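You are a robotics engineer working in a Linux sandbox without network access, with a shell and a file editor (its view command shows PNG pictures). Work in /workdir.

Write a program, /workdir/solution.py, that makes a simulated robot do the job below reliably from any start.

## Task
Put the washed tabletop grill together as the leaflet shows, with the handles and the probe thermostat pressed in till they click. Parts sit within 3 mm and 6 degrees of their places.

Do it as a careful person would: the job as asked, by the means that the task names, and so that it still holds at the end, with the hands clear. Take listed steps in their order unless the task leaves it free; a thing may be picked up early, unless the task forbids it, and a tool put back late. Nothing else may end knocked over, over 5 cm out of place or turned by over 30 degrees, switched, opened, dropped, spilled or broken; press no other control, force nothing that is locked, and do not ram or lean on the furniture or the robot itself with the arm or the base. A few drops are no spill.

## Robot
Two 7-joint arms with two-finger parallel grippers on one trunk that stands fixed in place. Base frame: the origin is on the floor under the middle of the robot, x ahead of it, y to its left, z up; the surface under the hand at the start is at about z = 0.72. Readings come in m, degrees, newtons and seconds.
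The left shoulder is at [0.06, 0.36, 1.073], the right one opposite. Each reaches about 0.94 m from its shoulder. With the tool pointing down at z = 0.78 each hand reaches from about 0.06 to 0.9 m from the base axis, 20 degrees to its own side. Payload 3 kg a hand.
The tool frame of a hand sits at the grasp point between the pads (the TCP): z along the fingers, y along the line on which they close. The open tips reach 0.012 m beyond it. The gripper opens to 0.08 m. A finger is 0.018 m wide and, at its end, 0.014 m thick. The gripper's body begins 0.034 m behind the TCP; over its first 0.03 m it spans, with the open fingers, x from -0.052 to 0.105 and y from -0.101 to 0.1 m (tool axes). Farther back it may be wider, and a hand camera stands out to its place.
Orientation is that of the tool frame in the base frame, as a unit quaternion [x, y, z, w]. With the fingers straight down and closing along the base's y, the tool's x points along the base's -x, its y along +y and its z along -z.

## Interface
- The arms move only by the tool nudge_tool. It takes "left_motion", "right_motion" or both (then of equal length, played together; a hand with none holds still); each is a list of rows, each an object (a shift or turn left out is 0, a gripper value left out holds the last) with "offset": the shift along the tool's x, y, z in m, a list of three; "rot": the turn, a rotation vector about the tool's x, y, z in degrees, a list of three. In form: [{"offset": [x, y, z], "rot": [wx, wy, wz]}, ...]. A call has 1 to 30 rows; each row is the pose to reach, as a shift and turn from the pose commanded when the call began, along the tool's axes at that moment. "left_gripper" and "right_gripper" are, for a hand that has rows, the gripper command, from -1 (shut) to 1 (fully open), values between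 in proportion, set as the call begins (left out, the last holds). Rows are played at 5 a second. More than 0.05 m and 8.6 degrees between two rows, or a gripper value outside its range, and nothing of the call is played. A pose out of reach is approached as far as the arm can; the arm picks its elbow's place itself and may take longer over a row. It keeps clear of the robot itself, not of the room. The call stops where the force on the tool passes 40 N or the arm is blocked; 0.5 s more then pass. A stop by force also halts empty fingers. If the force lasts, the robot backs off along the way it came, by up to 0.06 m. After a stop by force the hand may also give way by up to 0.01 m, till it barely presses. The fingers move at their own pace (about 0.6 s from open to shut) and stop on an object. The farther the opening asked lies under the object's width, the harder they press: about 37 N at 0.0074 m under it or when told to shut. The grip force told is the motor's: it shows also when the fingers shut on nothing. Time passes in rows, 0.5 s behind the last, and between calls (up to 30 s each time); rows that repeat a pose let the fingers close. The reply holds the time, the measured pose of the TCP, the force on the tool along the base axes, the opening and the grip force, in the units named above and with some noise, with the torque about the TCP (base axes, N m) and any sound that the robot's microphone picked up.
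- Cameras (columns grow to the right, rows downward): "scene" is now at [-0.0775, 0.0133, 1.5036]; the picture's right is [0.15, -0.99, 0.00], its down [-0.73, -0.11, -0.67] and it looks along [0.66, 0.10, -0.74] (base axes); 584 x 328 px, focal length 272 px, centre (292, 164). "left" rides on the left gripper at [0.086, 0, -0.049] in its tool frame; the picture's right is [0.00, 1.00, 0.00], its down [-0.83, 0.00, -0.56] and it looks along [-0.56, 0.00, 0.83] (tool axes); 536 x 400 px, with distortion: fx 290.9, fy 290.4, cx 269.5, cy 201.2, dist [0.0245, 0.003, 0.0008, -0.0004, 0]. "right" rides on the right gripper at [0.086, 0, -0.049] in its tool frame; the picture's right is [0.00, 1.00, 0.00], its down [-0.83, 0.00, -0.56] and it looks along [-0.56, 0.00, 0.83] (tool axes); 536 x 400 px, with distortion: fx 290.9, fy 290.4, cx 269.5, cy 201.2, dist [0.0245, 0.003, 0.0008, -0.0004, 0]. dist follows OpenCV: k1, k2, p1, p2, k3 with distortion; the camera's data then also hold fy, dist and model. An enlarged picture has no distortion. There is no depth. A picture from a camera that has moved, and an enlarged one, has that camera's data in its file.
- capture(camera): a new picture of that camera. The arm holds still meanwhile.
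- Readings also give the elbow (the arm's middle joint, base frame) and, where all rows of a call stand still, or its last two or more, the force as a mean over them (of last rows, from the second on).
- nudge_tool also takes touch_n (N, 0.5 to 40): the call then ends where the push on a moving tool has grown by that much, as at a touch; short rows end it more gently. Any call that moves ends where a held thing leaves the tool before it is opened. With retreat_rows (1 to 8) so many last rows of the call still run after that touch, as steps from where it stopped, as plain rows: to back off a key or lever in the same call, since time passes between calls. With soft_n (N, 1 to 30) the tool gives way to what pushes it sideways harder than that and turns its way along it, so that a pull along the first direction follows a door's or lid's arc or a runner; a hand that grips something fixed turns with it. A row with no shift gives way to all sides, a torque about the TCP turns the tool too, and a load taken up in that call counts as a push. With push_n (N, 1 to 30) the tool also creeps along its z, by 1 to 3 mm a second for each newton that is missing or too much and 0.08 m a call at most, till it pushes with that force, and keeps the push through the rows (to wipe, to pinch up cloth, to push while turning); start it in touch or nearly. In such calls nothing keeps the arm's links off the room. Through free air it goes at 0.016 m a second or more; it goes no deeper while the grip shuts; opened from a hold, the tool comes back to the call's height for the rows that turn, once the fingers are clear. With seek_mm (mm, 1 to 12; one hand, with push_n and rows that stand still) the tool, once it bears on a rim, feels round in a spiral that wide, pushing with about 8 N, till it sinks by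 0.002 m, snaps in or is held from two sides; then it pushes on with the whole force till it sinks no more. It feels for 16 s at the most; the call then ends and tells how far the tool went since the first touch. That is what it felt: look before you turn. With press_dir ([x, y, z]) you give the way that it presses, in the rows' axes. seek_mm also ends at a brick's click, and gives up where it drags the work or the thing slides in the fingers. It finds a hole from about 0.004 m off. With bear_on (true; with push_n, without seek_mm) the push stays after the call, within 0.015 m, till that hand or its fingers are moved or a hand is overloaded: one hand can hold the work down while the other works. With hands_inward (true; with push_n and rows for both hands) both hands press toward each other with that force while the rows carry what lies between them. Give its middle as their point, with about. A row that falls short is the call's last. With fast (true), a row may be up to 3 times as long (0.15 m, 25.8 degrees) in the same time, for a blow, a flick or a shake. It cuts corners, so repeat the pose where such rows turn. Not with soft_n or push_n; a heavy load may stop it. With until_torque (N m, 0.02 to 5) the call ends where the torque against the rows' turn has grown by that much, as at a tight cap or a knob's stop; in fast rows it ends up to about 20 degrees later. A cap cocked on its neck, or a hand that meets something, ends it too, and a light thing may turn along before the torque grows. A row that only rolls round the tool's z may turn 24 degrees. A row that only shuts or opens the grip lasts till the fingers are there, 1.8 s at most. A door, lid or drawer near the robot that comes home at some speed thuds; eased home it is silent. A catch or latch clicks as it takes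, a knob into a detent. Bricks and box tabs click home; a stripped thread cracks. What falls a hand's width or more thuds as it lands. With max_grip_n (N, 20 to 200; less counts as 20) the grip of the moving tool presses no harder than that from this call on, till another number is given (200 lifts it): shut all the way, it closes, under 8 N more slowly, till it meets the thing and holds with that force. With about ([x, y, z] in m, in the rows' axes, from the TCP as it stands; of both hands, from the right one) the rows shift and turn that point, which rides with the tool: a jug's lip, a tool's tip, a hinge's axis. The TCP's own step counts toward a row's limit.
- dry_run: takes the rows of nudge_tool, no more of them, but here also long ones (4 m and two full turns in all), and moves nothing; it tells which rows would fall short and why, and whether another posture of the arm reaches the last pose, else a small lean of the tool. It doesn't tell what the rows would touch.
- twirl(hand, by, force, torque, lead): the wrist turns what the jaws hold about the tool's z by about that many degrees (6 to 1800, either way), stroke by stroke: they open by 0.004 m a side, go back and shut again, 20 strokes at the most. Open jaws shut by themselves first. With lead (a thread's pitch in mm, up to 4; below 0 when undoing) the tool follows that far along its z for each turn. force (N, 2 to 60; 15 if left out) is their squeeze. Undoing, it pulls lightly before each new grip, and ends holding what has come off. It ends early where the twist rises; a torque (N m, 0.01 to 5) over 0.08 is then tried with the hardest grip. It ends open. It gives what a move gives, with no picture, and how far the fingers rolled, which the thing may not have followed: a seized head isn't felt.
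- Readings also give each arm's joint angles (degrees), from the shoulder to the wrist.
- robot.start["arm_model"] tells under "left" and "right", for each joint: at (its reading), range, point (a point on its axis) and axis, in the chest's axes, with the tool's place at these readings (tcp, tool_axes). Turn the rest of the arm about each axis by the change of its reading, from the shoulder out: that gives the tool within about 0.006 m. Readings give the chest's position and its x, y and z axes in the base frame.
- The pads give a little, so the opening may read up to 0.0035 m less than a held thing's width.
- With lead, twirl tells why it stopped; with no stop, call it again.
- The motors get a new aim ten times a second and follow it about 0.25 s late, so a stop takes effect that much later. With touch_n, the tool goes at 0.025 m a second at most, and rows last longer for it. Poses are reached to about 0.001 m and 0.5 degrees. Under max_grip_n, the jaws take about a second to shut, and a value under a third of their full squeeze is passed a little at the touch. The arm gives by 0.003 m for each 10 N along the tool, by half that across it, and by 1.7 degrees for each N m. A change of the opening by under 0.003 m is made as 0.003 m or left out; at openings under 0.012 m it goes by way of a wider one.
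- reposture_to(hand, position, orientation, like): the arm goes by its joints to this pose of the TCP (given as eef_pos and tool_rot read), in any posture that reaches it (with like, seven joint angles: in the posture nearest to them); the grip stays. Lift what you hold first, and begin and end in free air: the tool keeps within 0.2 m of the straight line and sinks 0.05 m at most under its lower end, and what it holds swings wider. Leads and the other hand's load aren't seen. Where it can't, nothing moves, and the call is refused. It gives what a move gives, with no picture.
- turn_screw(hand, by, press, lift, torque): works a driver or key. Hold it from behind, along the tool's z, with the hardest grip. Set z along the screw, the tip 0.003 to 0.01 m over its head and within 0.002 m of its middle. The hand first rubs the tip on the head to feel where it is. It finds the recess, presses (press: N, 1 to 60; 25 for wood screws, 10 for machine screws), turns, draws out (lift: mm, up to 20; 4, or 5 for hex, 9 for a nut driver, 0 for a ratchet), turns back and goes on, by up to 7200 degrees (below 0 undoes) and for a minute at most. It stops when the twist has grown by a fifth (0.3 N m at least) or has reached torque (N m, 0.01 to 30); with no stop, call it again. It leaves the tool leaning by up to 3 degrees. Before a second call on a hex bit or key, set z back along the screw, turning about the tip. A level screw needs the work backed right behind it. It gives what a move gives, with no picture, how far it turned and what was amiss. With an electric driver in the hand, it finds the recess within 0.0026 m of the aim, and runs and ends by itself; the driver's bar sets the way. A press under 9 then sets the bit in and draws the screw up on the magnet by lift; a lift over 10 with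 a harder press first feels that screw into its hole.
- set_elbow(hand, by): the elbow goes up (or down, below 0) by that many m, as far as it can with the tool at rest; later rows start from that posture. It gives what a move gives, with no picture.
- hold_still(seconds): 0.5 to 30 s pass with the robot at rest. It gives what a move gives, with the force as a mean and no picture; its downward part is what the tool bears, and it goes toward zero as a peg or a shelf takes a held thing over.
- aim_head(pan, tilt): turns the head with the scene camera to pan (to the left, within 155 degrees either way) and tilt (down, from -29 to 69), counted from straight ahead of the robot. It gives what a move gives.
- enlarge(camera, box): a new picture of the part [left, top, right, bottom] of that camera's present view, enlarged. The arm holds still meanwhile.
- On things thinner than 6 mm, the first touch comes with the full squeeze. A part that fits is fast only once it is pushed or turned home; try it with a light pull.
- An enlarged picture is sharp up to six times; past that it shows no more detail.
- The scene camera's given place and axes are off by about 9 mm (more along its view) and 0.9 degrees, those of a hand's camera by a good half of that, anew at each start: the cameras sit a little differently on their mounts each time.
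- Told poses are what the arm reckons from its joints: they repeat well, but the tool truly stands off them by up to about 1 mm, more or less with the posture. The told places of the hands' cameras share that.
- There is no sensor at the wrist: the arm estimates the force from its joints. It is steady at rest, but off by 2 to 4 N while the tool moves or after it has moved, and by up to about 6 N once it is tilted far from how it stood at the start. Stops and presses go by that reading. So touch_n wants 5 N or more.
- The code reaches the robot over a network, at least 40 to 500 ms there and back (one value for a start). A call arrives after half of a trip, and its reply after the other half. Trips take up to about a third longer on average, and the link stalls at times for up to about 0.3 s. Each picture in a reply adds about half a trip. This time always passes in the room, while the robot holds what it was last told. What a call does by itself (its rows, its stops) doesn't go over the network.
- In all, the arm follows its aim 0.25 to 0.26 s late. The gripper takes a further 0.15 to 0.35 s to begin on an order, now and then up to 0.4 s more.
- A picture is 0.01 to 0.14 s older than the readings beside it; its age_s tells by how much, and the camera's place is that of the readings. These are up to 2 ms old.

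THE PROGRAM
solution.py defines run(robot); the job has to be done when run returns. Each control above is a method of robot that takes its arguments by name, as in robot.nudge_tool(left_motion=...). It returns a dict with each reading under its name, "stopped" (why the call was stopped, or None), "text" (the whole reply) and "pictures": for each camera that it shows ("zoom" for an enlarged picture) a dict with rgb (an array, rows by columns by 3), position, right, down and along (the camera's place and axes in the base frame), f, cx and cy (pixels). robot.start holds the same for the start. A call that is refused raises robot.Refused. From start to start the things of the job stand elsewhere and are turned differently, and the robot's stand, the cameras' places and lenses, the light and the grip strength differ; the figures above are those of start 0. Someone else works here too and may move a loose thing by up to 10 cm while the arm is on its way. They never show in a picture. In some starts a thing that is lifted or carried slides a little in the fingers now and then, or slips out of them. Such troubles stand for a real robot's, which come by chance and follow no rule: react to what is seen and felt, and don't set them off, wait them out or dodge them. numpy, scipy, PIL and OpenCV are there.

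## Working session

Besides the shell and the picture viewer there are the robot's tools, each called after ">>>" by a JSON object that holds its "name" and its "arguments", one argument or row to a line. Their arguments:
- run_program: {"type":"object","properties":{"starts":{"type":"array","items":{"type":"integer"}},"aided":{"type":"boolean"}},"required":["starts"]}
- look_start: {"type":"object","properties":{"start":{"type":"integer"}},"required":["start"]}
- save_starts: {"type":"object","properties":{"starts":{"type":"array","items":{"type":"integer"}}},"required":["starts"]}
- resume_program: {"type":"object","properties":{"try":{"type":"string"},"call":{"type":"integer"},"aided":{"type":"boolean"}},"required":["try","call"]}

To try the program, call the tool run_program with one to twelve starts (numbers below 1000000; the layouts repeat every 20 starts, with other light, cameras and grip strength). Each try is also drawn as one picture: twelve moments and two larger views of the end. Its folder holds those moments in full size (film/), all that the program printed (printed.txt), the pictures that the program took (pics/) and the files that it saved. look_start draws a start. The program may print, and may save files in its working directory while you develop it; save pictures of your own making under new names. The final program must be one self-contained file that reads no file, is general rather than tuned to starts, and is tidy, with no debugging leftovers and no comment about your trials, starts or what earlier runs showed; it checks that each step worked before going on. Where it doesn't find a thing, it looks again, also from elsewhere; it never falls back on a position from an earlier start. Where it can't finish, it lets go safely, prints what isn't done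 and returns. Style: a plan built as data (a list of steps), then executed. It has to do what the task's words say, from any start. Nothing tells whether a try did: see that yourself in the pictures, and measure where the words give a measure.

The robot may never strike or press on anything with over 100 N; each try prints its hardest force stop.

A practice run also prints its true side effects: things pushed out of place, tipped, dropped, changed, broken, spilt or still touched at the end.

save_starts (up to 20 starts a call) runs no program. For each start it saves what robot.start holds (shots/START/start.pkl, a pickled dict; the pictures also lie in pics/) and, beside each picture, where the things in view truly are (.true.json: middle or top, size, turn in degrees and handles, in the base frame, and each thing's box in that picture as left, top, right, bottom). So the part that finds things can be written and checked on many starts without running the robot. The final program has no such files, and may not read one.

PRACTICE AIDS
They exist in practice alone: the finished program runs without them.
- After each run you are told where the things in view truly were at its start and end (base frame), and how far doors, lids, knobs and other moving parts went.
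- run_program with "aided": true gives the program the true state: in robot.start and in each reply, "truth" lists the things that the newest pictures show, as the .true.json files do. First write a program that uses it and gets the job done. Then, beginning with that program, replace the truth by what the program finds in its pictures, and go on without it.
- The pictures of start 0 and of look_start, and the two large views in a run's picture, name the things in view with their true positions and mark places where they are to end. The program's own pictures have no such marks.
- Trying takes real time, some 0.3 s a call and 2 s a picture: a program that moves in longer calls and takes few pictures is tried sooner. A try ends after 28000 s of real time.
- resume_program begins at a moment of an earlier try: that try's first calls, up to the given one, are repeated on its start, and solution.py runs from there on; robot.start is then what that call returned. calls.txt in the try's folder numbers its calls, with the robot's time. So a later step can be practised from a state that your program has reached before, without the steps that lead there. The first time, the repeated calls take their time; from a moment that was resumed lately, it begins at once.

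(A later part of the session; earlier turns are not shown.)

```bash
cd /workdir && cat src/e_arm.py src/f_kinds.py
```

```text
# ----------------------------------------------------------------------------------------------------------- arms

class Camera:
    """A camera on a carrier: a hand, or for the head camera the robot's base."""

    def __init__(self, robot, name, carrier):
        self.robot, self.name = robot, name
        self.first = View(robot.start["pictures"][name])
        self.place = inv(carrier) @ self.first.told
        self.mount = np.eye(4)
        self.focal_scale = 1.0

    def picture(self, carrier, points=None, most=5.0):
        frame = self.first.size
        low, high = np.zeros(2), frame.astype(float)
        if points is not None:
            local = apply(inv(carrier @ self.place @ self.mount), points)
            pixels = self.first.focal * local[:, :2] / np.maximum(local[:, 2:], 0.02) + self.first.centre
            pixels = np.clip(pixels, low, high)
            size = frame * np.clip(np.max((np.ptp(pixels, axis=0) + 10) / frame), 1 / most, 1)
            low = np.clip((pixels.min(0) + pixels.max(0) - size) / 2, 0, frame - size)
            high = low + size
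        box = [int(round(v)) for v in (*low, *high)]
        view = View(self.robot.enlarge(camera=self.name, box=box)["pictures"]["zoom"], self.mount)
        view.focal *= self.focal_scale
        return view


class Arm:
    """One arm with its hand and camera. Moves are given as poses of the tool in the base frame."""
    ROW_SHIFT, ROW_TURN = 0.044, 7.8

    def __init__(self, robot, name):
        self.robot, self.name = robot, name
        self.side = 1 if name == "left" else -1
        self.reply = robot.start
        model = robot.start["arm_model"][name]
        chest = shift(*robot.start["chest position"])
        chest[:3, :3] = np.array(robot.start["chest axes"]).T
        tool = shift(*model["tcp"])
        tool[:3, :3] = Rotation.from_matrix(np.array(model["tool_axes"]).T).as_matrix()
        self.rest_tool = chest @ tool
        self.rest_angles = np.array(model["at"])
        self.points = apply(chest, model["point"])
        self.axes = unit(np.array(model["axis"])) @ chest[:3, :3].T
        self.limits = np.array(model["range"])
        self.camera = Camera(robot, name, self.pose)
        self.aim = None                 # the commanded pose, while the tool is pressed away from it
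        self.load = None                # the part in the fingers
        self.hold = None                # how it was grasped
        self.grip = None                # its pose in the tool's frame
        self.clicked = False
        self.home = shift(0.42, 0.46 * self.side, 1.02) @ DOWN

    # kinematics

    def forward(self, angles):
        """The tool's pose, and the points and axes of the joints."""
        moved, points, axes = np.eye(4), np.zeros((7, 3)), np.zeros((7, 3))
        for i, change in enumerate(np.radians(angles - self.rest_angles)):
            points[i], axes[i] = moved[:3, :3] @ self.points[i] + moved[:3, 3], moved[:3, :3] @ self.axes[i]
            joint = np.eye(4)
            joint[:3, :3] = cv2.Rodrigues(self.axes[i] * change)[0]
            joint[:3, 3] = self.points[i] - joint[:3, :3] @ self.points[i]
            moved = moved @ joint
        return moved @ self.rest_tool, points, axes

    def solve(self, pose):
        """The joint angles that reach a pose with the elbow up, or None."""
        towards = pose[:3, 3] - 0.2 * pose[:3, 2] - self.points[0]
        if np.linalg.norm(towards) > 0.83:
            return None
        swing = np.degrees(np.arctan2(towards[1], towards[0])) * self.axes[0, 2]
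        angles = np.array([swing, 20.0, 0.0, 110.0, 0.0, 50.0, 0.0])
        reached, _, axes = self.forward(angles)
        rest = Rotation.from_matrix(pose[:3, :3] @ reached[:3, :3].T).as_quat()
        angles[6] = np.degrees(2 * np.arctan2(rest[:3] @ axes[6], rest[3]))
        pull = np.array([0, 0, 1, 0, 0.08, 0, 0]) * 3e-5
        for _ in range(30):
            reached, points, axes = self.forward(angles)
            error = np.r_[pose[:3, 3] - reached[:3, 3], cv2.Rodrigues(pose[:3, :3] @ reached[:3, :3].T)[0].ravel()]
            if np.linalg.norm(error) < 2e-4:
                middle = self.limits[6].mean()
                angles[6] = (angles[6] - middle + 180) % 360 - 180 + middle
                return angles
            slopes = np.c_[np.cross(axes, reached[:3, 3] - points), axes]
            step = np.linalg.solve(slopes @ slopes.T + np.diag(pull + 5e-6), slopes @ error - pull * np.radians(angles))
            angles += np.degrees(step) * min(1, 0.5 / np.abs(step).max())
            angles[3] = max(angles[3], 29.0)
        return None

    def strain(self, pose):
        """How awkward a pose is: near zero where it is easy, infinite where it is not to be used."""
        angles = self.solve(pose)
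        if angles is None:
            return np.inf
        room = np.minimum(angles - self.limits[:, 0], self.limits[:, 1] - angles)
        margins = np.array([room.min() - 3, (angles[3] - 38) * 0.8, angles[5] + 10, (115 - abs(angles[4])) * 0.6])
        return np.inf if margins.min() < 0 else float(np.sum((np.maximum(25 - margins, 0) / 12) ** 2))

    # readings

    @property
    def pose(self):
        pose = shift(*self.reply[self.name + "_eef_pos"])
        pose[:3, :3] = Rotation.from_quat(self.reply[self.name + "_tool_rot"]).as_matrix()
        return pose

    @property
    def angles(self):
        return np.array(self.reply[self.name + "_joint angles"])

    @property
    def force(self):
        return np.array(self.reply[self.name + "_wrist_force"])

    @property
    def opening(self):
        return self.reply[self.name + "_finger_gap"] / MM

    @property
    def squeezes(self):
        return self.reply[self.name + "_gripper_force"] > 5

    def bodies(self, tool, gap=None):
        """The hand at a pose, with what it holds."""
        hand = [(finger_shape(round(self.opening if gap is None else gap)), tool), (PALM, tool)]
        return hand + ([(self.load.kind.shape, tool @ self.grip)] if self.load else [])

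    def limbs(self):
        """The upper arm and the forearm where they are now."""
        shape, points = Shape(1000), self.forward(self.angles)[1] / MM
        shape.rod(points[1], points[3], 150)
        shape.rod(points[3], points[5], 130)
        return shape, np.eye(4)

    # moves

    def note(self, reply):
        """Takes in the reply to a move; returns why the move was stopped, if it was."""
        self.reply, self.aim = reply, None
        self.clicked |= bool(re.search(r"heard:.*(snap|click)", reply["text"]))
        if self.load:
            self.load.pose = self.pose @ self.grip
            if "left the tool" in (reply["stopped"] or ""):
                part, self.load = self.load, None
                raise Lost(part, "slipped out of the fingers")
        return reply["stopped"]

    def play(self, poses, gap=None, **options):
        """Plays one call of rows; returns why it was stopped, if it was."""
        back = inv(self.pose if self.aim is None else self.aim)
        steps = [as_step(back @ pose) for pose in poses]
        options[self.name + "_motion"] = [{"offset": s[:3].tolist(), "rot": np.degrees(s[3:]).tolist()} for s in steps]
        if gap is not None:
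            options[self.name + "_gripper"] = float(np.clip(2 * gap / OPEN - 1, -1, 1))
        try:
            stopped = self.note(self.robot.nudge_tool(**options))
        except self.robot.Refused as refusal:
            raise Trouble("a move of the %s hand was refused (%s)" % (self.name, refusal))
        pressed = np.linalg.norm(self.force) > 9 and apart(self.pose, poses[-1])[0] < 0.015
        if pressed and not stopped and "push_n" not in options:
            self.aim = poses[-1]
        return stopped

    def pace(self, path, speed=1.0):
        """Rows along a list of poses, which begin and end gently."""
        path = [self.pose] + list(path)
        steps = [as_step(inv(a) @ b) for a, b in zip(path, path[1:])]
        sizes = [max(np.linalg.norm(s[:3]) / self.ROW_SHIFT, np.degrees(np.linalg.norm(s[3:])) / self.ROW_TURN, 1e-6)
                 for s in steps]
        marks = np.r_[0, np.cumsum(sizes)] / speed
        count = int(np.ceil(marks[-1] + 1))
        strides = np.ones(count)
        strides[[0, -1]] = 0.5
        poses = []
        for at in np.cumsum(strides) / strides.sum() * marks[-1]:
            i = min(np.searchsorted(marks, at, "right") - 1, len(steps) - 1)
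            poses.append(path[i] @ as_pose(steps[i] * (at - marks[i]) / (marks[i + 1] - marks[i])))
        return poses

    def go(self, *path, speed=1.0, gap=None, rest=1, **options):
        """Moves along straight pieces through the poses; returns why it was stopped, if it was."""
        poses = self.pace(path, speed) + [path[-1]] * rest
        while poses:
            count = len(poses) if len(poses) <= 30 and self.short_turn(poses) else 20
            part, poses = poses[:count], poses[count:]
            stopped = self.play(part, gap, **options)
            if stopped:
                return stopped
            distance, angle = apart(self.pose, part[-1])
            if poses and (distance > 0.004 or angle > 0.5):
                if distance > 0.02 or angle > 5:
                    return "fell short"
                poses.insert(0, part[-1])
        return None

    def short_turn(self, poses):
        return max(apart(self.pose, pose)[1] for pose in poses) < 170

    def move(self, *path, **options):
        """Like go, for a way that has to be free."""
        stopped = self.go(*path, **options)
        if stopped:
            raise Trouble("the %s hand could not go on (%s)" % (self.name, stopped))

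    def settle(self, pose):
        """Goes gently to a pose, and once more if the joints have stuck short of it."""
        for _ in range(2):
            self.move(pose, speed=0.3)
            distance, angle = apart(self.pose, pose)
            if distance < 1 * MM and angle < 0.6:
                break

    def feel(self, pose, force, stride=1.2):
        """Creeps to a pose, by so many millimetres a row, till it is there or the push has grown by the force."""
        return self.go(pose, speed=stride * MM / self.ROW_SHIFT, touch_n=force)

    def seek(self, direction, force):
        """Feels round for the opening that the held part has missed, and pushes it in."""
        self.play([self.pose] * 3, push_n=force, seek_mm=4, press_dir=(direction @ self.pose[:3, :3]).tolist())

    def swing(self, tool, start, end):
        """Tips a hanging part up or down, from one share of its angle to another; tool is the pose at the first."""
        if not self.hold.hang:
            return tool
        level = tool @ self.grip @ inv(self.hold.tip(start))
        path = [level @ self.hold.tip(share) @ inv(self.grip) for share in np.linspace(start, end, 8)]
        self.go(*path[1:], speed=0.25, touch_n=20)
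        return path[-1]

    def set_gap(self, gap):
        self.play([self.pose] * 4, gap)

    def route(self, pose, height):
        """A path at a height from over the tool to over a pose, on which the wrist turns as its joints allow."""
        start, goal = self.solve(self.pose), self.solve(pose)
        if goal is None:
            raise Trouble("a pose is out of the %s arm's reach" % self.name)
        start = self.angles if start is None else start
        a, b = self.pose[:3, 3], pose[:3, 3]
        a, b = np.r_[a[:2], max(a[2], height)], np.r_[b[:2], max(b[2], height)]
        first, last = (inv(self.forward(angles)[0]) @ end for angles, end in ((start, self.pose), (goal, pose)))
        path = []
        for share in np.linspace(0, 1, 9):
            between = self.forward(start + (goal - start) * share)[0]
            between = between @ as_pose(as_step(first) * (1 - share) + as_step(last) * share)
            if self.load and self.hold.hang:
                between = turn(z=heading(between) - heading(self.pose)) @ self.pose
            between[:3, 3] = a + (b - a) * share
            path.append(between)
        return path

    def raise_elbow(self):
        """Brings the elbow back up if it has swung to a side."""
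        angles = self.solve(self.pose)
        if angles is None:
            return
        if np.linalg.norm(self.forward(angles)[1][3] - self.forward(self.angles)[1][3]) > 0.06:
            self.note(self.robot.set_elbow(hand=self.name, by=0.2))

    # pictures

    def viewpoint(self, target, bearing, slant, distance, roll=0.0):
        """The tool pose from which the camera looks at a target, along a bearing and a slant from straight down."""
        eye = shift(*target) @ turn(z=bearing) @ turn(y=-slant) @ turn(z=90) @ turn(x=180) @ turn(z=roll)
        return eye @ shift(z=-distance) @ inv(self.camera.place @ self.camera.mount)

    def picture(self, points=None):
        """An enlarged picture that takes in the points, or the camera's whole view."""
        view = self.camera.picture(self.pose, points)
        view.tool = view.told @ inv(self.camera.place)
        view.blockers = [(finger_shape(round(self.opening)), view.tool)]
        return view


# ---------------------------------------------------------------------------------------------------------- kinds

@dataclass(eq=False)
class Hold:
    """The tool's pose in a part's frame, the part's width there, and how wide the hand opens round it."""
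    pose: np.ndarray
    width: float
    opening: int
    cost: float
    hang: float = 0.0       # the angle by which a part that is too heavy to be held level is tipped up

    def tip(self, share=1.0):
        """The part's motion, in its own frame, while it is tipped up about the rim that lies opposite the hold."""
        side = np.sign(self.pose[0, 3])
        hinge = mm(-77 * side, 0, 10)
        return hinge @ turn(y=-side * self.hang * share) @ inv(hinge)


def holds(point, yaws, width, opening, tilts=(0,), roll=0, cost=0.0, hang=0.0):
    """Holds at a point. At yaw 0 the fingers close along the part's y; a tilt above 0 raises the camera."""
    return [Hold(mm(*point) @ turn(z=yaw) @ DOWN @ turn(x=roll) @ turn(y=tilt), width, opening,
                 cost + abs(tilt - tilts[0]) / 12, hang) for yaw, tilt in itertools.product(yaws, tilts)]


@dataclass(eq=False)
class Kind:
    name: str
    shape: Shape
    holds: list
    tone: tuple                                                 # least and most brightness, and most colour
    grid: float                                                 # the step at which pictures are searched, mm
    count: int = 1
    twins: list = field(default_factory=lambda: turns(0))       # turns after which it is the same
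    rests: list = field(default_factory=lambda: [np.eye(4)])    # how it may lie on a level top
    slack: tuple = (0,)                                         # angles by which the closing fingers may right it
    reach_down: float = 0.0                                     # how far past the hold the tips feel for it, mm
    speed: float = 1.0


DARK, GREY, WHITE, MIRROR = (0.15, 0.7, 0.55), (0.35, 1.7, 0.52), (0.72, 3.0, 0.5), (0.15, 1.1, 1.0)
TILTS, WIDE_TILTS = (0, 15, -15), (0, 15, -15, 30, -30)
HALF_TURN = turns(0, 180)
IN_RACK = [turn(x=3), turn(x=-3)]
SLACK, GUARD_SLACK = (0, 6, -6, 11, -11), (0, 4, -4, 8, -8, 12, -12, 16, -16, 20, -20)

CHUTE = Kind(
    "grease chute", chute_shape(),
    holds((0, 0, 30), [90], 18, 28, WIDE_TILTS) + holds((0, 0, 30), [0], 40, 48, WIDE_TILTS, cost=1),
    GREY, 1.0, twins=HALF_TURN)
REFLECTOR = Kind(
    "heat reflector", reflector_shape(), holds((0, 0, 17), [90, -90], 3, 20, TILTS), GREY, 2.0, slack=SLACK, speed=0.7)
INSULATOR = Kind(
    "insulator", insulator_shape(),
    holds((0, 0, 28), [0], 18, 26, TILTS) + holds((0, 0, 29.5), [0], 18, 26, (30, -30), cost=3)
    + holds((-7.5, 0, 22.5), [0], 18, 30, [-47], cost=3) + holds((0, -10, 13), [0], 26, 36, roll=-90, cost=2),
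    WHITE, 1.0, count=4, rests=[np.eye(4), mm(z=9) @ turn(y=90)],
    twins=[yaw @ end for yaw in turns(*range(0, 360, 15)) for end in (np.eye(4), mm(z=26) @ turn(x=180))])
ELEMENT = Kind(
    "heating element", element_shape(),
    holds((0, 0, 20), [90, -90], 44, 54, TILTS) + holds((30.3, 90, 16), [90, -90], 6.6, 18, TILTS, cost=8)
    + holds((-34.1, 90, 16), [90, -90], 6.6, 18, TILTS, cost=8),
    DARK, 1.5, slack=SLACK, speed=0.7)
PLATE = Kind(
    "cooking plate", plate_shape(),
    [hold for point in ((-79, -23, 26), (-79, 23, 26), (79, 0, 26)) for hang, cost in ((45, 0), (38, 3))
     for hold in holds(point, [-90, 90], 4, 13, cost=cost, hang=hang)],
    DARK, 2.5, slack=(0, 5, -5), reach_down=7, speed=0.5)
HANDLE = Kind(
    "carrying handle", handle_shape(), holds((0, 0, 42), [0], 16, 26, TILTS), DARK, 1.5, count=2, twins=HALF_TURN)
SIDE_GUARD = Kind(
    "sloped splash guard", side_guard_shape(),
    holds((25, 0, 61), [0, 180], 2, 10, WIDE_TILTS) + holds((-10, 0, 60), [0, 180], 2, 10, WIDE_TILTS, cost=1)
    + holds((7, 0, 72), [0, 180], 2, 10, TILTS, cost=5),
    MIRROR, 1.5, count=2, rests=IN_RACK, slack=GUARD_SLACK, speed=0.8)
BACK_GUARD = Kind(
    "long splash guard", back_guard_shape(), holds((0, 0, 69), [0], 2, 10, WIDE_TILTS),
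    MIRROR, 2.0, twins=HALF_TURN, rests=IN_RACK, slack=GUARD_SLACK, speed=0.8)
WARMER = Kind(
    "bun warmer", warmer_shape(),
    holds((0, 0, 18), [90], 46, 54, WIDE_TILTS) + holds((0, 45, 18), [90, -90], 46, 54, WIDE_TILTS, cost=3)
    + holds((0, 85, 18), [90, -90], 46, 54, WIDE_TILTS, cost=9),
    GREY, 2.0, twins=HALF_TURN, slack=SLACK, speed=0.8)
THERMOSTAT = Kind(
    "probe thermostat", thermostat_shape(),
    holds((-36, 0, 18), [180], 40, 52, (20, 10, 0, 30)) + holds((-40, 0, 18), [0], 40, 52, (0, -15), cost=3),
    GREY, 1.5)
CUP = Kind(
    "grease cup", cup_shape(),
    holds((-46, 0, 20), [180], 21.5, 34, (25, 12, 35)) + holds((-43.5, 0, 22), [180], 21.5, 34, cost=3)
    + holds((-46, 0, 22), [0], 21.5, 34, (-22, 0), cost=4),
    DARK, 2.0)
```

```bash
cd /workdir && cat src/g_bench.py src/h_planning.py src/j_plan.py
```

```text
# ---------------------------------------------------------------------------------------------------------- bench

@dataclass(eq=False)
class Place:
    """Where a part may be put, in the housing's frame."""
    pose: np.ndarray
    clear: tuple = (0, 0, 25)       # the shift by which the part is clear of that place, mm
    drop: float = 0.0               # how far above it the fingers let go, mm
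    guided: float = 3.0             # how far before it the part is already guided, mm
    clicks: bool = False


@dataclass(eq=False)
class Part:
    kind: Kind
    pose: np.ndarray
    place: Place = None             # where it was last put
    seated: bool = False

    @property
    def body(self):
        return self.kind.shape, self.pose

    @property
    def middle(self):
        return apply(self.pose, self.kind.shape.middle)


def upright_at(shape, pose):
    """The base's axes at a shape's middle, in the shape's own frame."""
    return inv(pose) @ shift(*apply(pose, shape.middle))


def has_tone(kind, pose, views, others):
    """Whether a place in the views is about as bright, and as grey, as the kind."""
    colours = []
    for view in views:
        points = apply(pose, kind.shape.filling)
        points = points[view.shows(points, others=others)]
        if len(points):
            colours += list(view.colours(points) / view.usual)
    if not colours:
        return False
    colour, (darkest, brightest, most_coloured) = np.median(colours, 0), kind.tone
    return darkest < colour.mean() < brightest and np.ptp(colour) / max(colour.max(), 0.5) < most_coloured


class Bench:
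    """What is known of the table: where the housing stands and where the parts are."""

    def __init__(self, housing):
        self.housing = housing
        self.table = housing        # where the housing stood at first
        self.parts = []
        self.lost = []              # parts that are to be looked for near where they were last known
        self.holders = []           # the room of parts that have stood in holders or on pegs
        self.misses = []            # the kind, spot, arm and hold of each grasp that failed

    def bodies(self, but=None):
        return [(HOUSING, self.housing)] + [part.body for part in self.parts if part is not but]

    def room(self, bodies, but=None, most=0.02):
        return room_between(bodies, self.bodies(but) + [(SURROUNDINGS, self.table), (TOP, self.table)], most)

    def missing(self, kind):
        return kind.count - sum(part.kind is kind for part in self.parts)

    def loose(self, kind):
        return [part for part in self.parts if part.kind is kind and not part.seated]

    def lose(self, part):
        self.parts.remove(part)
        self.lost.append(part)

    def misses_at(self, part):
        """The arms and holds with which grasps have failed where a part is taken to be."""
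        return [(arm, hold) for kind, spot, arm, hold in self.misses
                if kind is part.kind and np.linalg.norm(spot - part.middle) < 12 * MM]

    def plausible(self, kind, pose, views):
        middle = apply(pose, kind.shape.middle)
        return (all(np.linalg.norm(middle - part.middle) > 12 * MM for part in self.parts if part.kind is kind)
                and has_tone(kind, pose, views, self.bodies()) and self.room([(kind.shape, mm(z=3) @ pose)]) > -4 * MM)

    def candidates(self, kind, views, levels):
        """Fits of a kind's shape to the likeliest places in the views, on tops at the levels; the best first."""
        shape, fits = kind.shape, []
        for view, rest, level in itertools.product(views, kind.rests, levels):
            rest = shift(*-apply(rest, shape.middle)[:2]) @ rest
            sweep = 360 / sum((rest @ twin @ inv(rest))[2, 2] > 0.99 for twin in kind.twins)
            centre = view.ground(view.centre, self.table[2, 3] + level * MM)[0]
            radius = 0.4 * np.linalg.norm(view.pose[:3, 3] - centre) * view.size[0] / view.focal
            poses = (pose for pose in search(view, shape, rest, centre, radius, kind.grid, sweep, 80)
                     if self.plausible(kind, pose, views))
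            for pose in itertools.islice(poses, 3 + 2 * kind.count):
                about = upright_at(shape, pose)
                for start in [pose, pose @ about @ turn(z=180) @ inv(about)][:1 + (sweep > 180)]:
                    doubt = spread(2, 2, 3, 2.5, 2.5, 2, upright_at(shape, start))
                    fits.append(fit(shape, start, views, doubt, self.bodies()))
        for found in fits:
            found.score -= 0.05 * len(self.misses_at(Part(kind, found.pose)))
        return sorted(fits, key=lambda found: -found.score)


# ------------------------------------------------------------------------------------------------------- planning

@dataclass
class Move:
    """One pick and place. The twins are the turns of the part under which the hold is meant at either end."""
    arm: Arm
    hold: Hold
    pick_twin: np.ndarray
    slack: float
    place: Place
    place_twin: np.ndarray

    @property
    def target(self):
        """The pose, in the housing's frame, at which the part arrives."""
        return self.place.pose @ self.place_twin @ self.hold.tip()


BACK_OFF = mm(z=-55)


def ways_to_hold(bench, arms, part, pose, clear, slacks):
    """For each arm and hold that can be at a part with this pose: the cost, the twin and the slack that do best."""
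    floor = TOP, shift(*pose[:2, 3], apply(pose, part.kind.shape.frame)[:, 2].min())
    found = {}
    for arm, hold in itertools.product(arms, part.kind.holds):
        choices = []
        for twin, slack in itertools.product(part.kind.twins, slacks):
            tool = pose @ twin @ hold.pose @ turn(x=slack)
            if tool[2, 2] < -0.55 and abs((pose @ twin @ hold.pose)[2, 1]) < 0.4:
                choices.append((arm.strain(tool) + (slack / 4) ** 2 / 2, tool, twin, slack))
        for cost, tool, twin, slack in sorted(choices, key=lambda choice: choice[0]):
            if cost >= found.get((arm, hold), [np.inf])[0]:
                break
            fingers = finger_shape(hold.opening)
            tipped = pose @ twin @ hold.tip() @ inv(pose @ twin) @ tool
            hands = [(shape, at) for shape in (fingers, PALM) for at in (tool, tool @ mm(z=-15), tool @ mm(z=-30))]
            hands += [(PALM, tipped)] * bool(hold.hang)
            room = min(bench.room(hands, part, 5 * MM), room_between([(fingers, tool)], [floor]) + 2 * MM) / MM
            if room > 0.3:
                cost += (5 - room) * 0.6 + arm.strain(tool @ BACK_OFF) / 2
                cost += arm.strain(mm(*clear) @ tipped) * (2 if hold.hang else 0.5)
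                if cost < found.get((arm, hold), [np.inf])[0]:
                    found[arm, hold] = cost, twin, slack
    return found


def stops_for(bench, part):
    """Free places where a part may be set down for another hold or for the other arm."""
    kind, shape = part.kind, part.kind.shape
    if kind in (HANDLE, SIDE_GUARD):
        stops = [Place(mm(0, y, 38), drop=4, guided=7) if kind is HANDLE else
                 Place(mm(5, np.sign(y) * 129, 44), (0, 0, 30), guided=14) for y in (153, -153)]
        return [stop for stop in stops if bench.room([(shape, mm(z=30) @ bench.housing @ stop.pose)], part) > 0]
    poses = []
    if kind is INSULATOR:
        poses += [bench.housing @ mm(-89, y, 62) for y in (70, -70)]
        poses += [bench.table @ mm(*spot) @ kind.rests[1] for spot in ((-165, -160, 0), (-165, 160, 0), (60, 350, 6))]
    elif kind not in (BACK_GUARD, CHUTE):
        spots = [(-153, -110, 0), (-153, 0, 0), (-153, 110, 0), (-40, 340, 6)]
        poses += [bench.table @ mm(*spot) @ yaw @ shift(*-shape.middle[:2])
                  for spot, yaw in itertools.product(spots, turns(0, 90, 180, 270))]
        if part.place is None:
            poses += [shift(*part.middle) @ yaw @ shift(*-part.middle) @ part.pose for yaw in turns(*range(30, 360, 30))]
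    return [Place(inv(bench.housing) @ pose, guided=9) for pose in poses
            if bench.room([(shape, mm(z=7) @ pose)], part) > 4 * MM
            and room_between([(shape, pose)], bench.holders) > 12 * MM]


def plan_moves(bench, arms, part, seat, stops):
    """The cheapest moves that bring a part to its seat, if need be by way of one or two stops, and their cost."""
    @functools.cache
    def placing(place):
        return ways_to_hold(bench, arms, part, mm(z=place.drop) @ bench.housing @ place.pose, place.clear, [0])

    def cheapest(sources, place):
        options = [(np.inf, [])]
        for cost, moves, picking in sources:
            for (arm, hold), (pick_cost, pick_twin, slack) in picking.items():
                if (arm, hold) in placing(place):
                    place_cost, place_twin, _ = placing(place)[arm, hold]
                    options.append((cost + 4 + hold.cost + pick_cost + place_cost,
                                    moves + [Move(arm, hold, pick_twin, slack, place, place_twin)]))
        return min(options, key=lambda option: option[0])

    misses = bench.misses_at(part)
    picking = ways_to_hold(bench, arms, part, part.pose, (0, 0, 40), part.kind.slack)
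    sources = [(0, [], {way: (cost + 6 * misses.count(way), *rest) for way, (cost, *rest) in picking.items()})]
    best = cheapest(sources, seat)
    for enough in (20, 45):
        if best[0] > enough:
            sources = [(*cheapest(sources, stop), placing(stop)) for stop in stops]
            best = min(best, cheapest(sources, seat), key=lambda option: option[0])
    return best


# ----------------------------------------------------------------------------------------------------------- plan

PLAN = [
    (CHUTE, Place(mm(-89, 0, 38), (0, 0, 22), drop=10, guided=8)),
    (REFLECTOR, Place(mm(0, 0, 38.2), (0, 0, 32))),
    *[(INSULATOR, Place(mm(x, y, 39.7), (0, 0, 19), drop=9.3)) for x in (55, -55) for y in (95, -95)],
    (ELEMENT, Place(mm(0, -74, 39.7), (0, 0, 30))),
    (PLATE, Place(mm(0, 0, 55.8), (0, 0, 22))),
    *[(HANDLE, Place(mm(0, y, 38), (0, 0, 22), guided=11, clicks=True)) for y in (153, -153)],
    *[(SIDE_GUARD, Place(mm(5, y, 44), (0, 0, 28), guided=14)) for y in (129, -129)],
    (BACK_GUARD, Place(mm(89.5, 0, 44) @ turn(z=90), (0, 0, 28), guided=14)),
    (WARMER, Place(mm(43, 0, 96), (0, 0, 28))),
    (THERMOSTAT, Place(mm(-104, -88, 10), (-45, 0, 0), guided=25, clicks=True)),
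    (CUP, Place(mm(-72.3, 0, 10), (-87, 0, 0), drop=2)),
]


def run(robot):
    job, left_to_do = Job(robot), list(PLAN)
    try:
        job.get_bearings()
        job.survey([kind for kind, _ in PLAN])
        while left_to_do:
            job.carry_out(*left_to_do[0])
            left_to_do.pop(0)
    except (Trouble, robot.Refused) as trouble:
        print("Stopped, since %s. Not put in: %s." % (trouble, ", ".join(kind.name for kind, _ in left_to_do)))
    job.withdraw()
```

```bash
cd /workdir && cat src/i_job.py
```

```text
# --------------------------------------------------------------------------------------------------- getting about

class Pilot:
    """Moves the two arms about over the table."""

    def __init__(self, robot):
        self.robot = robot
        self.arms = Arm(robot, "right"), Arm(robot, "left")
        self.bench = None

    def travel(self, arm, pose, gap=None):
        """Takes a hand up, across at a height at which it clears everything, and down to a pose."""
        if pose is not arm.home:
            self.park(but=arm)
        speed = arm.load.kind.speed if arm.load else 1.0
        for height in min(arm.pose[2, 3], pose[2, 3]) + np.arange(0, 0.3, 0.015):
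            path = arm.route(pose, height)
            if self.is_clear(arm, path, gap):
                break
        for leg in (path[:1], path[1:], [pose]):
            distance, angle = apart(arm.pose, leg[-1])
            if distance > 3 * MM or angle > 1:
                arm.move(*leg, speed=speed, gap=gap if len(leg) > 1 else None)
            if len(leg) > 1:
                arm.raise_elbow()
        if gap is not None and abs(arm.opening - gap) > 3:
            arm.set_gap(gap)

    def is_clear(self, arm, path, gap):
        if self.bench is None:
            return True
        others = self.bench.bodies(arm.load) + [(SURROUNDINGS, self.bench.table), (TOP, self.bench.table @ mm(z=35))]
        for a, b in zip(path, path[1:]):
            step = as_step(inv(a) @ b)
            for share in np.linspace(0, 1, int(np.linalg.norm(step) / 0.03) + 2):
                if room_between(arm.bodies(a @ as_pose(step * share), gap), others, 12 * MM) < 12 * MM:
                    return False
        return True

    def park(self, but=None):
        for arm in self.arms:
            if arm is not but and apart(arm.pose, arm.home)[0] > 0.03:
                self.travel(arm, arm.home, OPEN)


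# -------------------------------------------------------------------------------------------------------- looking

RIGHT_HAND_KINDS = [CUP, THERMOSTAT, ELEMENT, WARMER, HANDLE, CHUTE, INSULATOR]
AREAS = [((0.0, 0.38), 0.36, [PLATE, REFLECTOR]),           # middle, viewing distance, and the kinds likely there
         ((0.16, 0.0), 0.24, [BACK_GUARD, SIDE_GUARD]),
         ((0.0, -0.24), 0.32, RIGHT_HAND_KINDS),
         ((0.0, -0.46), 0.34, RIGHT_HAND_KINDS)]
ANGLES = [(0, 22), (75, 22), (-75, 22), (40, 35), (-40, 35), (0, 42)]       # bearings and slants to look from
CALIBRATION_ANGLES = [(0, 15), (50, 30), (-60, 34), (-120, 34), (-180, 25), (0, 45), (25, 42), (-25, 42)]


def sight_housing(view, near, radius, grid, sweep, others=()):
    """The best fit of the housing within a radius of a pose and a sweep of turns."""
    poses = search(view, HOUSING, turn(z=heading(near)), near[:3, 3], radius, grid, sweep, keep=4)
    fits = [fit(HOUSING, pose, [view], spread(2 * grid, 2 * grid, 4, 0.6, 0.6, 1), others) for pose in poses]
    return max(fits, key=lambda found: found.score, default=Fit(near, 0, 0))


class Scout(Pilot):
    """Finds the housing and the parts."""

    def __init__(self, robot):
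        super().__init__(robot)
        self.head = Camera(robot, "scene", np.eye(4))

    def look(self, arm, target, bearing, slant, distance, points=None):
        """A hand camera's picture of a target, or None where that viewpoint is awkward."""
        pose = arm.viewpoint(target, bearing, slant, distance)
        if arm.strain(pose) > 5 or self.bench.room(arm.bodies(pose, OPEN)) < 0.02:
            return None
        self.travel(arm, pose, OPEN)
        return arm.picture(points)

    def inspect(self, centre, distance, points=None, first=0):
        """Two views of a spot from different sides, by whichever arm can take them."""
        views = []
        for arm in sorted(self.arms, key=lambda arm: np.linalg.norm(arm.points[0] - centre)):
            for bearing, slant in ANGLES[first:] + ANGLES[:first]:
                if len(views) < 2:
                    views += filter(None, [self.look(arm, centre, -bearing * arm.side, slant, distance, points)])
        return views

    def overview(self, points=None):
        view = self.head.picture(np.eye(4), points)
        view.blockers = [body for arm in self.arms for body in (arm.limbs(), *arm.bodies(arm.pose)[:2])]
        return view

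    def find_housing(self):
        """The red housing's rough pose, from the head camera."""
        for pan, tilt in ((None, None), (0, 48), (25, 45), (-25, 45)):
            if pan is not None:
                self.head.place = View(self.robot.aim_head(pan=pan, tilt=tilt)["pictures"]["scene"]).told
            view = self.overview()
            red, green, blue = np.moveaxis(view.smooth, 2, 0)
            mask = ((red > 1.8 * green) & (red > 1.8 * blue) & (red > 40)).astype(np.uint8)
            _, _, stats, centres = cv2.connectedComponentsWithStats(cv2.dilate(mask, np.ones((3, 3))))
            for blob in np.argsort(-stats[1:, cv2.CC_STAT_AREA])[:3] + 1:
                centre = view.ground(centres[blob], TABLE_HEIGHT + 0.04)[0]
                close = self.overview(around(centre, 0.2))
                found = sight_housing(close, shift(*centre[:2], TABLE_HEIGHT), 0.07, 2.5, 90)
                if found.score > 0.5:
                    return shift(*found.pose[:2, 3], TABLE_HEIGHT) @ turn(z=heading(found.pose))
        raise Trouble("the housing is not to be seen")

    def calibrate_hand(self, arm, housing, doubt):
        """Finds how a hand's camera truly sits; returns the housing's pose as it shows then."""
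        centre = apply(housing, (0, 0, 0.05))
        ahead = np.degrees(np.arctan2(*(centre - arm.points[0])[1::-1]))
        for aside in (0, 20, -20):
            views, sightings, arm.camera.mount[:] = [], [], np.eye(4)
            for bearing, slant in CALIBRATION_ANGLES:
                bearing = ahead + aside + bearing * arm.side
                view = len(views) < 4 and self.look(arm, centre, bearing, slant, 0.3, around(centre, 0.17))
                for level in (0, 12, -12) if view else ():
                    found = sight_housing(view, mm(z=level) @ housing, 0.05, 1.5, 8)
                    if found.score > 0.82:
                        views.append(view)
                        sightings.append(found.pose)
                        break
            if len(views) > 1:
                pad_view = arm.picture()
                pad_view.blockers = []
                pose, factor, strays = calibrate(pad_view, HOUSING, housing, doubt, views, sightings)
                if strays < 3 * MM:
                    arm.camera.focal_scale = factor
                    return pose
        raise Trouble("the %s camera cannot be calibrated" % arm.name)

    def get_bearings(self):
        """Finds the housing, and by it how the three cameras truly sit."""
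        self.park()
        housing, doubt = self.find_housing(), spread(20, 20, 3, 0.1, 0.1, 5)
        self.bench = Bench(housing)
        for arm in sorted(self.arms, key=lambda arm: np.linalg.norm(arm.points[0] - housing[:3, 3])):
            housing, doubt = self.calibrate_hand(arm, housing, doubt), spread(1, 1, 1, 0.1, 0.1, 0.15)
        self.bench = Bench(housing)
        self.park()
        view = self.overview(around(apply(housing, HOUSING.middle), 0.17))
        found = sight_housing(view, housing, 0.05, 1.5, 8)
        found = fit(HOUSING, found.pose, [view], spread(6, 6, 6, 1, 1, 1))
        self.head.mount[:] = inv(view.told) @ housing @ inv(found.pose) @ view.pose

    def examine(self, kind, pose, but=None):
        """A closer look from two sides at a place where a part seems to be."""
        shape = kind.shape
        middle = apply(pose, shape.middle)
        views = self.inspect(middle, max(0.19, shape.size), np.vstack([apply(pose, shape.frame), around(middle, 0.05)]))
        if not views:
            return Fit(pose, 0, 0)
        return fit(shape, pose, views, spread(2.5, 2.5, 3, 3, 3, 3, upright_at(shape, pose)), self.bench.bodies(but))

    def recognise(self, kind, views, levels=(4,), doubtful=0):
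        """Adds the missing parts of a kind that show in the views; so many doubtful places get a closer look."""
        bench, tried = self.bench, []
        for found in bench.candidates(kind, views, levels) if bench.missing(kind) else []:
            middle = apply(found.pose, kind.shape.middle)
            if not bench.missing(kind) or found.score < 0.45:
                break
            if any(np.linalg.norm(middle - other) < 8 * MM for other in tried):
                continue
            if not bench.plausible(kind, found.pose, views):
                continue
            if found.score < 0.74:
                if len(tried) >= doubtful:
                    break
                tried.append(middle)
                found = self.examine(kind, found.pose)
                found.score -= 0.05 * len(bench.misses_at(Part(kind, found.pose)))
            if found.score > 0.66:
                bench.parts.append(Part(kind, found.pose))

    def survey(self, kinds):
        """Looks over the areas where parts of these kinds are likely to be."""
        seen = []
        for (x, y), distance, likely in AREAS:
            wanted = [kind for kind in likely if kind in kinds and self.bench.missing(kind)]
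            if wanted:
                views = self.inspect(apply(self.bench.table, (x, y, 0.01)), distance)
                seen += [(kind, views) for kind in wanted]
                for kind in wanted:
                    self.recognise(kind, views)
        for kind, views in seen:
            self.recognise(kind, views, doubtful=2)

    def scan(self, kind, spot, distance, first=0):
        """Looks for parts of a kind round a spot of the table, and on the housing if that is near."""
        bench = self.bench
        near = np.all(np.abs(apply(inv(bench.housing), spot)[:2]) < (0.16, 0.22))
        covered = any(part.kind is PLATE and part.seated for part in bench.parts)
        levels = (4,) if not near else (4, 67) if covered else (4, 40, 60)
        views = self.inspect(np.r_[spot[:2], bench.table[2, 3] + 0.01 + 0.03 * near], distance, first=first)
        self.recognise(kind, views, levels, doubtful=2)

    def find(self, kind):
        """Sees to it that a loose part of the kind is known: looks where one was lost, and then ever more widely."""
        bench = self.bench
        for part in [part for part in bench.lost if part.kind is kind]:
            bench.lost.remove(part)
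            self.scan(kind, part.middle, 0.3)
        if not bench.loose(kind):
            self.survey([kind])
        last = [spot for other, spot, _, _ in bench.misses if other is kind][-1:] + [bench.housing[:3, 3]]
        spots = [apply(bench.table, (x, y, 0)) for x in (-0.11, 0.11) for y in np.arange(-0.5, 0.55, 0.2)]
        for spot in sorted(spots, key=lambda spot: np.linalg.norm(spot - last[0])):
            if not bench.loose(kind):
                self.scan(kind, spot, 0.27, first=1)
        if not bench.loose(kind):
            raise Trouble("no %s is to be found" % kind.name)

    def follow_housing(self):
        """A view from the head; by it, the housing and what is seated in it are followed if they have moved."""
        bench = self.bench
        view = self.overview(apply(bench.housing, around((-0.02, 0, 0.06), 0.19)))
        others = bench.bodies()[1:]
        found = fit(HOUSING, bench.housing, [view], spread(1.5, 1.5, 0.1, 0.02, 0.02, 0.5), others)
        if found.score < 0.55 and found.count > 150:
            found = max(found, sight_housing(view, bench.housing, 0.12, 2.0, 60, others), key=lambda f: f.score)
        if found.score >= 0.55 and found.count > 150:
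            for part in bench.parts:
                if part.seated:
                    part.pose = found.pose @ inv(bench.housing) @ part.pose
            bench.housing = found.pose
        return view

    def close_view(self, arm, part, place, mend):
        """A hand camera's picture of a part at a place.

        mend is the small shift that makes the hand's told pose agree with the housing. It is improved by what shows
        of the housing, applied to the view, and returned with it.
        """
        bench, shape = self.bench, part.kind.shape
        points = np.vstack([apply(pose, shape.frame) for pose in (part.pose, bench.housing @ place.pose)])
        view = arm.picture(np.vstack([points, around(points.mean(0), 0.06)]))
        doubt = spread(0.8, 0.8, 0.6, 0.1, 0.1, 0.1, inv(bench.housing) @ arm.pose)
        found = fit(HOUSING, inv(mend) @ bench.housing, [view], doubt, bench.bodies()[1:])
        if found.score > 0.6:
            mend = bench.housing @ inv(found.pose)
        view.told, view.tool = mend @ view.told, mend @ view.tool
        return view, mend


# ------------------------------------------------------------------------------------------------------- handling

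def best_fit(shape, pose, views, doubt, wider, others):
    """A fit within the doubt, or within so many times that where this is clearly better."""
    near = fit(shape, pose, views, doubt, others)
    if near.score > 0.85:
        return near
    far = fit(shape, pose, views, doubt * wider, others)
    return far if far.score > near.score + 0.07 else near


class Job(Scout):
    """Carries out the steps of the plan."""

    def __init__(self, robot):
        super().__init__(robot)
        self.origin = None          # the pose from which the held part was taken, and the shift that freed it

    def take(self, part, move):
        bench, arm, hold, shape = self.bench, move.arm, move.hold, part.kind.shape
        part.pose = part.pose @ move.pick_twin
        tool = part.pose @ hold.pose @ turn(x=move.slack)
        self.travel(arm, tool @ BACK_OFF, hold.opening)
        bench.misses.append((part.kind, part.middle, arm, hold))
        view = arm.picture(np.vstack([apply(part.pose, shape.frame), around(tool[:3, 3], 0.04)]))
        doubt = spread(1.5, 1.5, 1, 1, 1, 1.5, upright_at(shape, part.pose))
        found = best_fit(shape, part.pose, [view], doubt, (3, 3, 1, 1, 1, 3), bench.bodies(part))
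        if found.score < 0.55:
            raise Lost(part, "is not where it was")
        part.pose = found.pose
        tool = part.pose @ hold.pose @ turn(x=move.slack)
        arm.settle(tool @ mm(z=-32))
        touched = arm.feel(tool @ mm(z=-8), 7, stride=4) or arm.feel(tool @ mm(z=part.kind.reach_down), 5)
        if (inv(tool) @ arm.pose)[2, 3] < -3.5 * MM:
            raise Lost(part, "is not free to be grasped")
        if touched:
            arm.move(arm.pose @ mm(z=-1), speed=0.1)
        arm.set_gap(0)
        if not hold.width - 3.6 < arm.opening < hold.width + 3 + abs(move.slack) / 4:
            raise Lost(part, "did not come between the fingers as it should")
        bench.misses.pop()
        if part.place is None and part.kind in (CHUTE, INSULATOR, HANDLE) and lean(part.pose) < 20:
            bench.holders.append(part.body)
        arm.load, arm.hold, arm.grip, part.seated = part, hold, inv(hold.pose), False
        self.origin = part.pose, self.way_out(part.place) if part.place else mm(z=30)
        arm.swing(arm.pose, 0, 1)
        if arm.feel(self.origin[1] @ arm.pose, 14, stride=4):
            bench.misses.append((part.kind, part.middle, arm, hold))
            arm.load = None
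            raise Lost(part, "is stuck")

    def way_out(self, place):
        return shift(*self.bench.housing[:3, :3] @ place.clear * MM)

    def line_up(self, part, move, mend):
        """Brings the held part exactly before its place; returns the tool's pose at which it will be in there."""
        bench, arm, place = self.bench, move.arm, move.place
        for _ in range(4):
            overview = self.follow_housing()
            view, mend[:] = self.close_view(arm, part, place, mend)
            doubt = spread(1.2, 0.7, 1.5, 0.7, 1.2, 0.5, inv(arm.grip))
            found = best_fit(part.kind.shape, view.tool @ arm.grip, [view, overview], doubt, (4, 2, 4, 3, 7, 3),
                             bench.bodies(part))
            if found.score < 0.5:
                raise Trouble("the %s cannot be made out in the fingers" % part.kind.name)
            arm.grip = inv(view.tool) @ found.pose
            goal = mm(z=place.drop) @ inv(mend) @ bench.housing @ move.target @ inv(arm.grip)
            before = self.way_out(place) @ goal
            distance, angle = apart(arm.pose, before)
            if arm.solve(goal) is None:
                raise Trouble("the %s has turned too far in the fingers" % part.kind.name)
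            if distance > 10 * MM:
                arm.move(mm(z=(arm.pose[2, 3] - before[2, 3]) / MM) @ before, speed=0.3)
            arm.settle(before)
            if distance < 4 * MM and angle < 2.5:
                break
        if place.clear[2] == 0:
            goal = self.level_with_table(arm, place, goal)
        return goal

    def level_with_table(self, arm, place, goal):
        """Sets the height at which a part goes in from the front by touching the table with it."""
        height = place.pose[2, 3] + place.drop * MM
        if arm.feel(shift(z=-height - 4 * MM) @ arm.pose, 5):
            goal = shift(z=np.clip(arm.pose[2, 3] + height - goal[2, 3], -4 * MM, 4 * MM)) @ goal
        arm.settle(self.way_out(place) @ goal)
        return goal

    def insert(self, arm, place, goal):
        """Feels the held part into its place; returns whether it has got so far that the hand may let go."""
        inward = -unit(self.way_out(place)[:3, 3])

        def short():
            return (goal[:3, 3] - arm.pose[:3, 3]) @ inward / MM

        arm.clicked = False
        if arm.hold.hang:
            arm.feel(goal, 8, stride=2)
            goal = arm.swing(goal, 1, 0)
            arm.feel(mm(z=-5) @ goal, 5)
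            return True
        arm.feel(shift(*inward * (0 if place.drop and place.clear[2] else 6 * MM)) @ goal, 8, stride=2)
        if short() > place.guided:
            arm.seek(inward, 8)
        if short() > place.guided:
            return False
        for force in (16, 25, 34) if place.clicks else ():
            if not arm.clicked:
                arm.feel(shift(*inward * 22 * MM) @ goal, force, stride=1.2)
        if place.clicks and not arm.clicked:
            return bool(arm.feel(shift(*inward * -8 * MM) @ arm.pose, 6)) and short() < 3
        return True

    def put(self, part, move):
        arm, place, mend = move.arm, move.place, np.eye(4)
        tool = self.bench.housing @ move.target @ inv(arm.grip)
        self.travel(arm, mm(z=place.drop + 22) @ self.way_out(place) @ tool)
        for _ in range(3):
            goal = self.line_up(part, move, mend)
            if self.insert(arm, place, goal):
                self.let_go(arm)
                part.pose, part.place = self.bench.housing @ place.pose @ move.place_twin, place
                return self.verify(arm, part, mend)
            arm.feel(self.way_out(place) @ goal, 14, stride=4)
        raise Trouble("the %s does not go into its place" % part.kind.name)

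    def let_go(self, arm):
        arm.load = None
        if arm.squeezes:
            arm.set_gap(arm.opening + 9)
        arm.move(arm.pose @ BACK_OFF, speed=0.4)

    def verify(self, arm, part, mend):
        """Measures a part that has just been put down; returns whether it sits in its place."""
        shape, overview = part.kind.shape, self.follow_housing()
        view, _ = self.close_view(arm, part, part.place, mend)
        doubt = spread(1.5, 1.5, 2, 1.5, 1.5, 1, upright_at(shape, part.pose))
        found = best_fit(shape, part.pose, [view, overview], doubt, 3, self.bench.bodies(part))
        if found.score < 0.55 or not self.is_at(part, found.pose):
            found = max(self.examine(part.kind, part.pose, part), self.examine(part.kind, found.pose, part),
                        key=lambda found: found.score)
        if found.score < 0.55:
            raise Lost(part, "has not stayed in its place")
        sits, part.pose = self.is_at(part, found.pose), found.pose
        return sits

    def is_at(self, part, pose):
        """Whether a measured pose agrees with the one that a part has in its place."""
        shape = part.kind.shape
        outward = unit(self.way_out(part.place)[:3, 3])
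        proud = (apply(pose, shape.frame) - apply(part.pose, shape.frame)) @ outward
        aside = np.linalg.norm(apply(pose, shape.middle) - part.middle)
        return proud.max() < 4.5 * MM and aside < 4 * MM and apart(pose, part.pose)[1] < 6

    def recover(self, arm, trouble):
        """Frees a hand after a trouble. What it still holds goes back to where it was taken from."""
        part = arm.load
        try:
            if part:
                pose, way_out = self.origin
                tool = pose @ arm.hold.tip() @ inv(arm.grip)
                self.travel(arm, mm(z=10) @ way_out @ tool)
                if not arm.feel(way_out @ tool, 6, stride=3) and not arm.feel(tool, 6, stride=2):
                    arm.feel(mm(z=-5) @ arm.swing(tool, 1, 0), 6)
        except Trouble:
            if arm.load:
                arm.feel(mm(z=-200) @ arm.pose, 6, stride=3)
        if part or isinstance(trouble, Lost):
            self.bench.lose(part or trouble.part)
        self.let_go(arm)

    def choose(self, kind, seat):
        """The part that is to go to a seat, and the first of the moves that bring it there."""
        bench = self.bench
        self.find(kind)
        loose = bench.loose(kind)
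        inside = [part for part in loose if np.all(np.abs(apply(inv(bench.housing), part.middle)[:2]) < (0.1, 0.16))]
        for parts, with_stops in itertools.product((inside, loose), (False, True)):
            plans = [(*plan_moves(bench, self.arms, part, seat, stops_for(bench, part) if with_stops else []), part)
                     for part in parts]
            cost, moves, part = min(plans, key=lambda plan: plan[0], default=(np.inf, [], None))
            if cost < (np.inf if with_stops else 20):
                return part, moves[0]
        bench.misses.append((kind, loose[0].middle, None, None))
        raise Lost(loose[0], "cannot be brought to its place by either hand")

    def carry_out(self, kind, seat):
        """Brings a part of the kind to its seat, whatever comes between, or raises the last trouble."""
        last = Trouble("the %s does not sit in its place" % kind.name)
        for _ in range(10):
            arm = None
            try:
                part, move = self.choose(kind, seat)
                arm = move.arm
                self.take(part, move)
                part.seated = self.put(part, move) and move.place is seat
                if part.seated:
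                    return
            except Trouble as trouble:
                last = trouble
                if arm:
                    self.recover(arm, trouble)
                elif isinstance(trouble, Lost):
                    self.bench.lose(trouble.part)
                else:
                    break
        raise last

    def withdraw(self):
        """Sets down what a hand still holds, and takes both hands away."""
        for arm in self.arms:
            try:
                if arm.load:
                    self.recover(arm, None)
                self.park(but=self.arms[arm is self.arms[0]])
            except (Trouble, self.robot.Refused) as trouble:
                print("The %s hand is not clear, since %s." % (arm.name, trouble))
```

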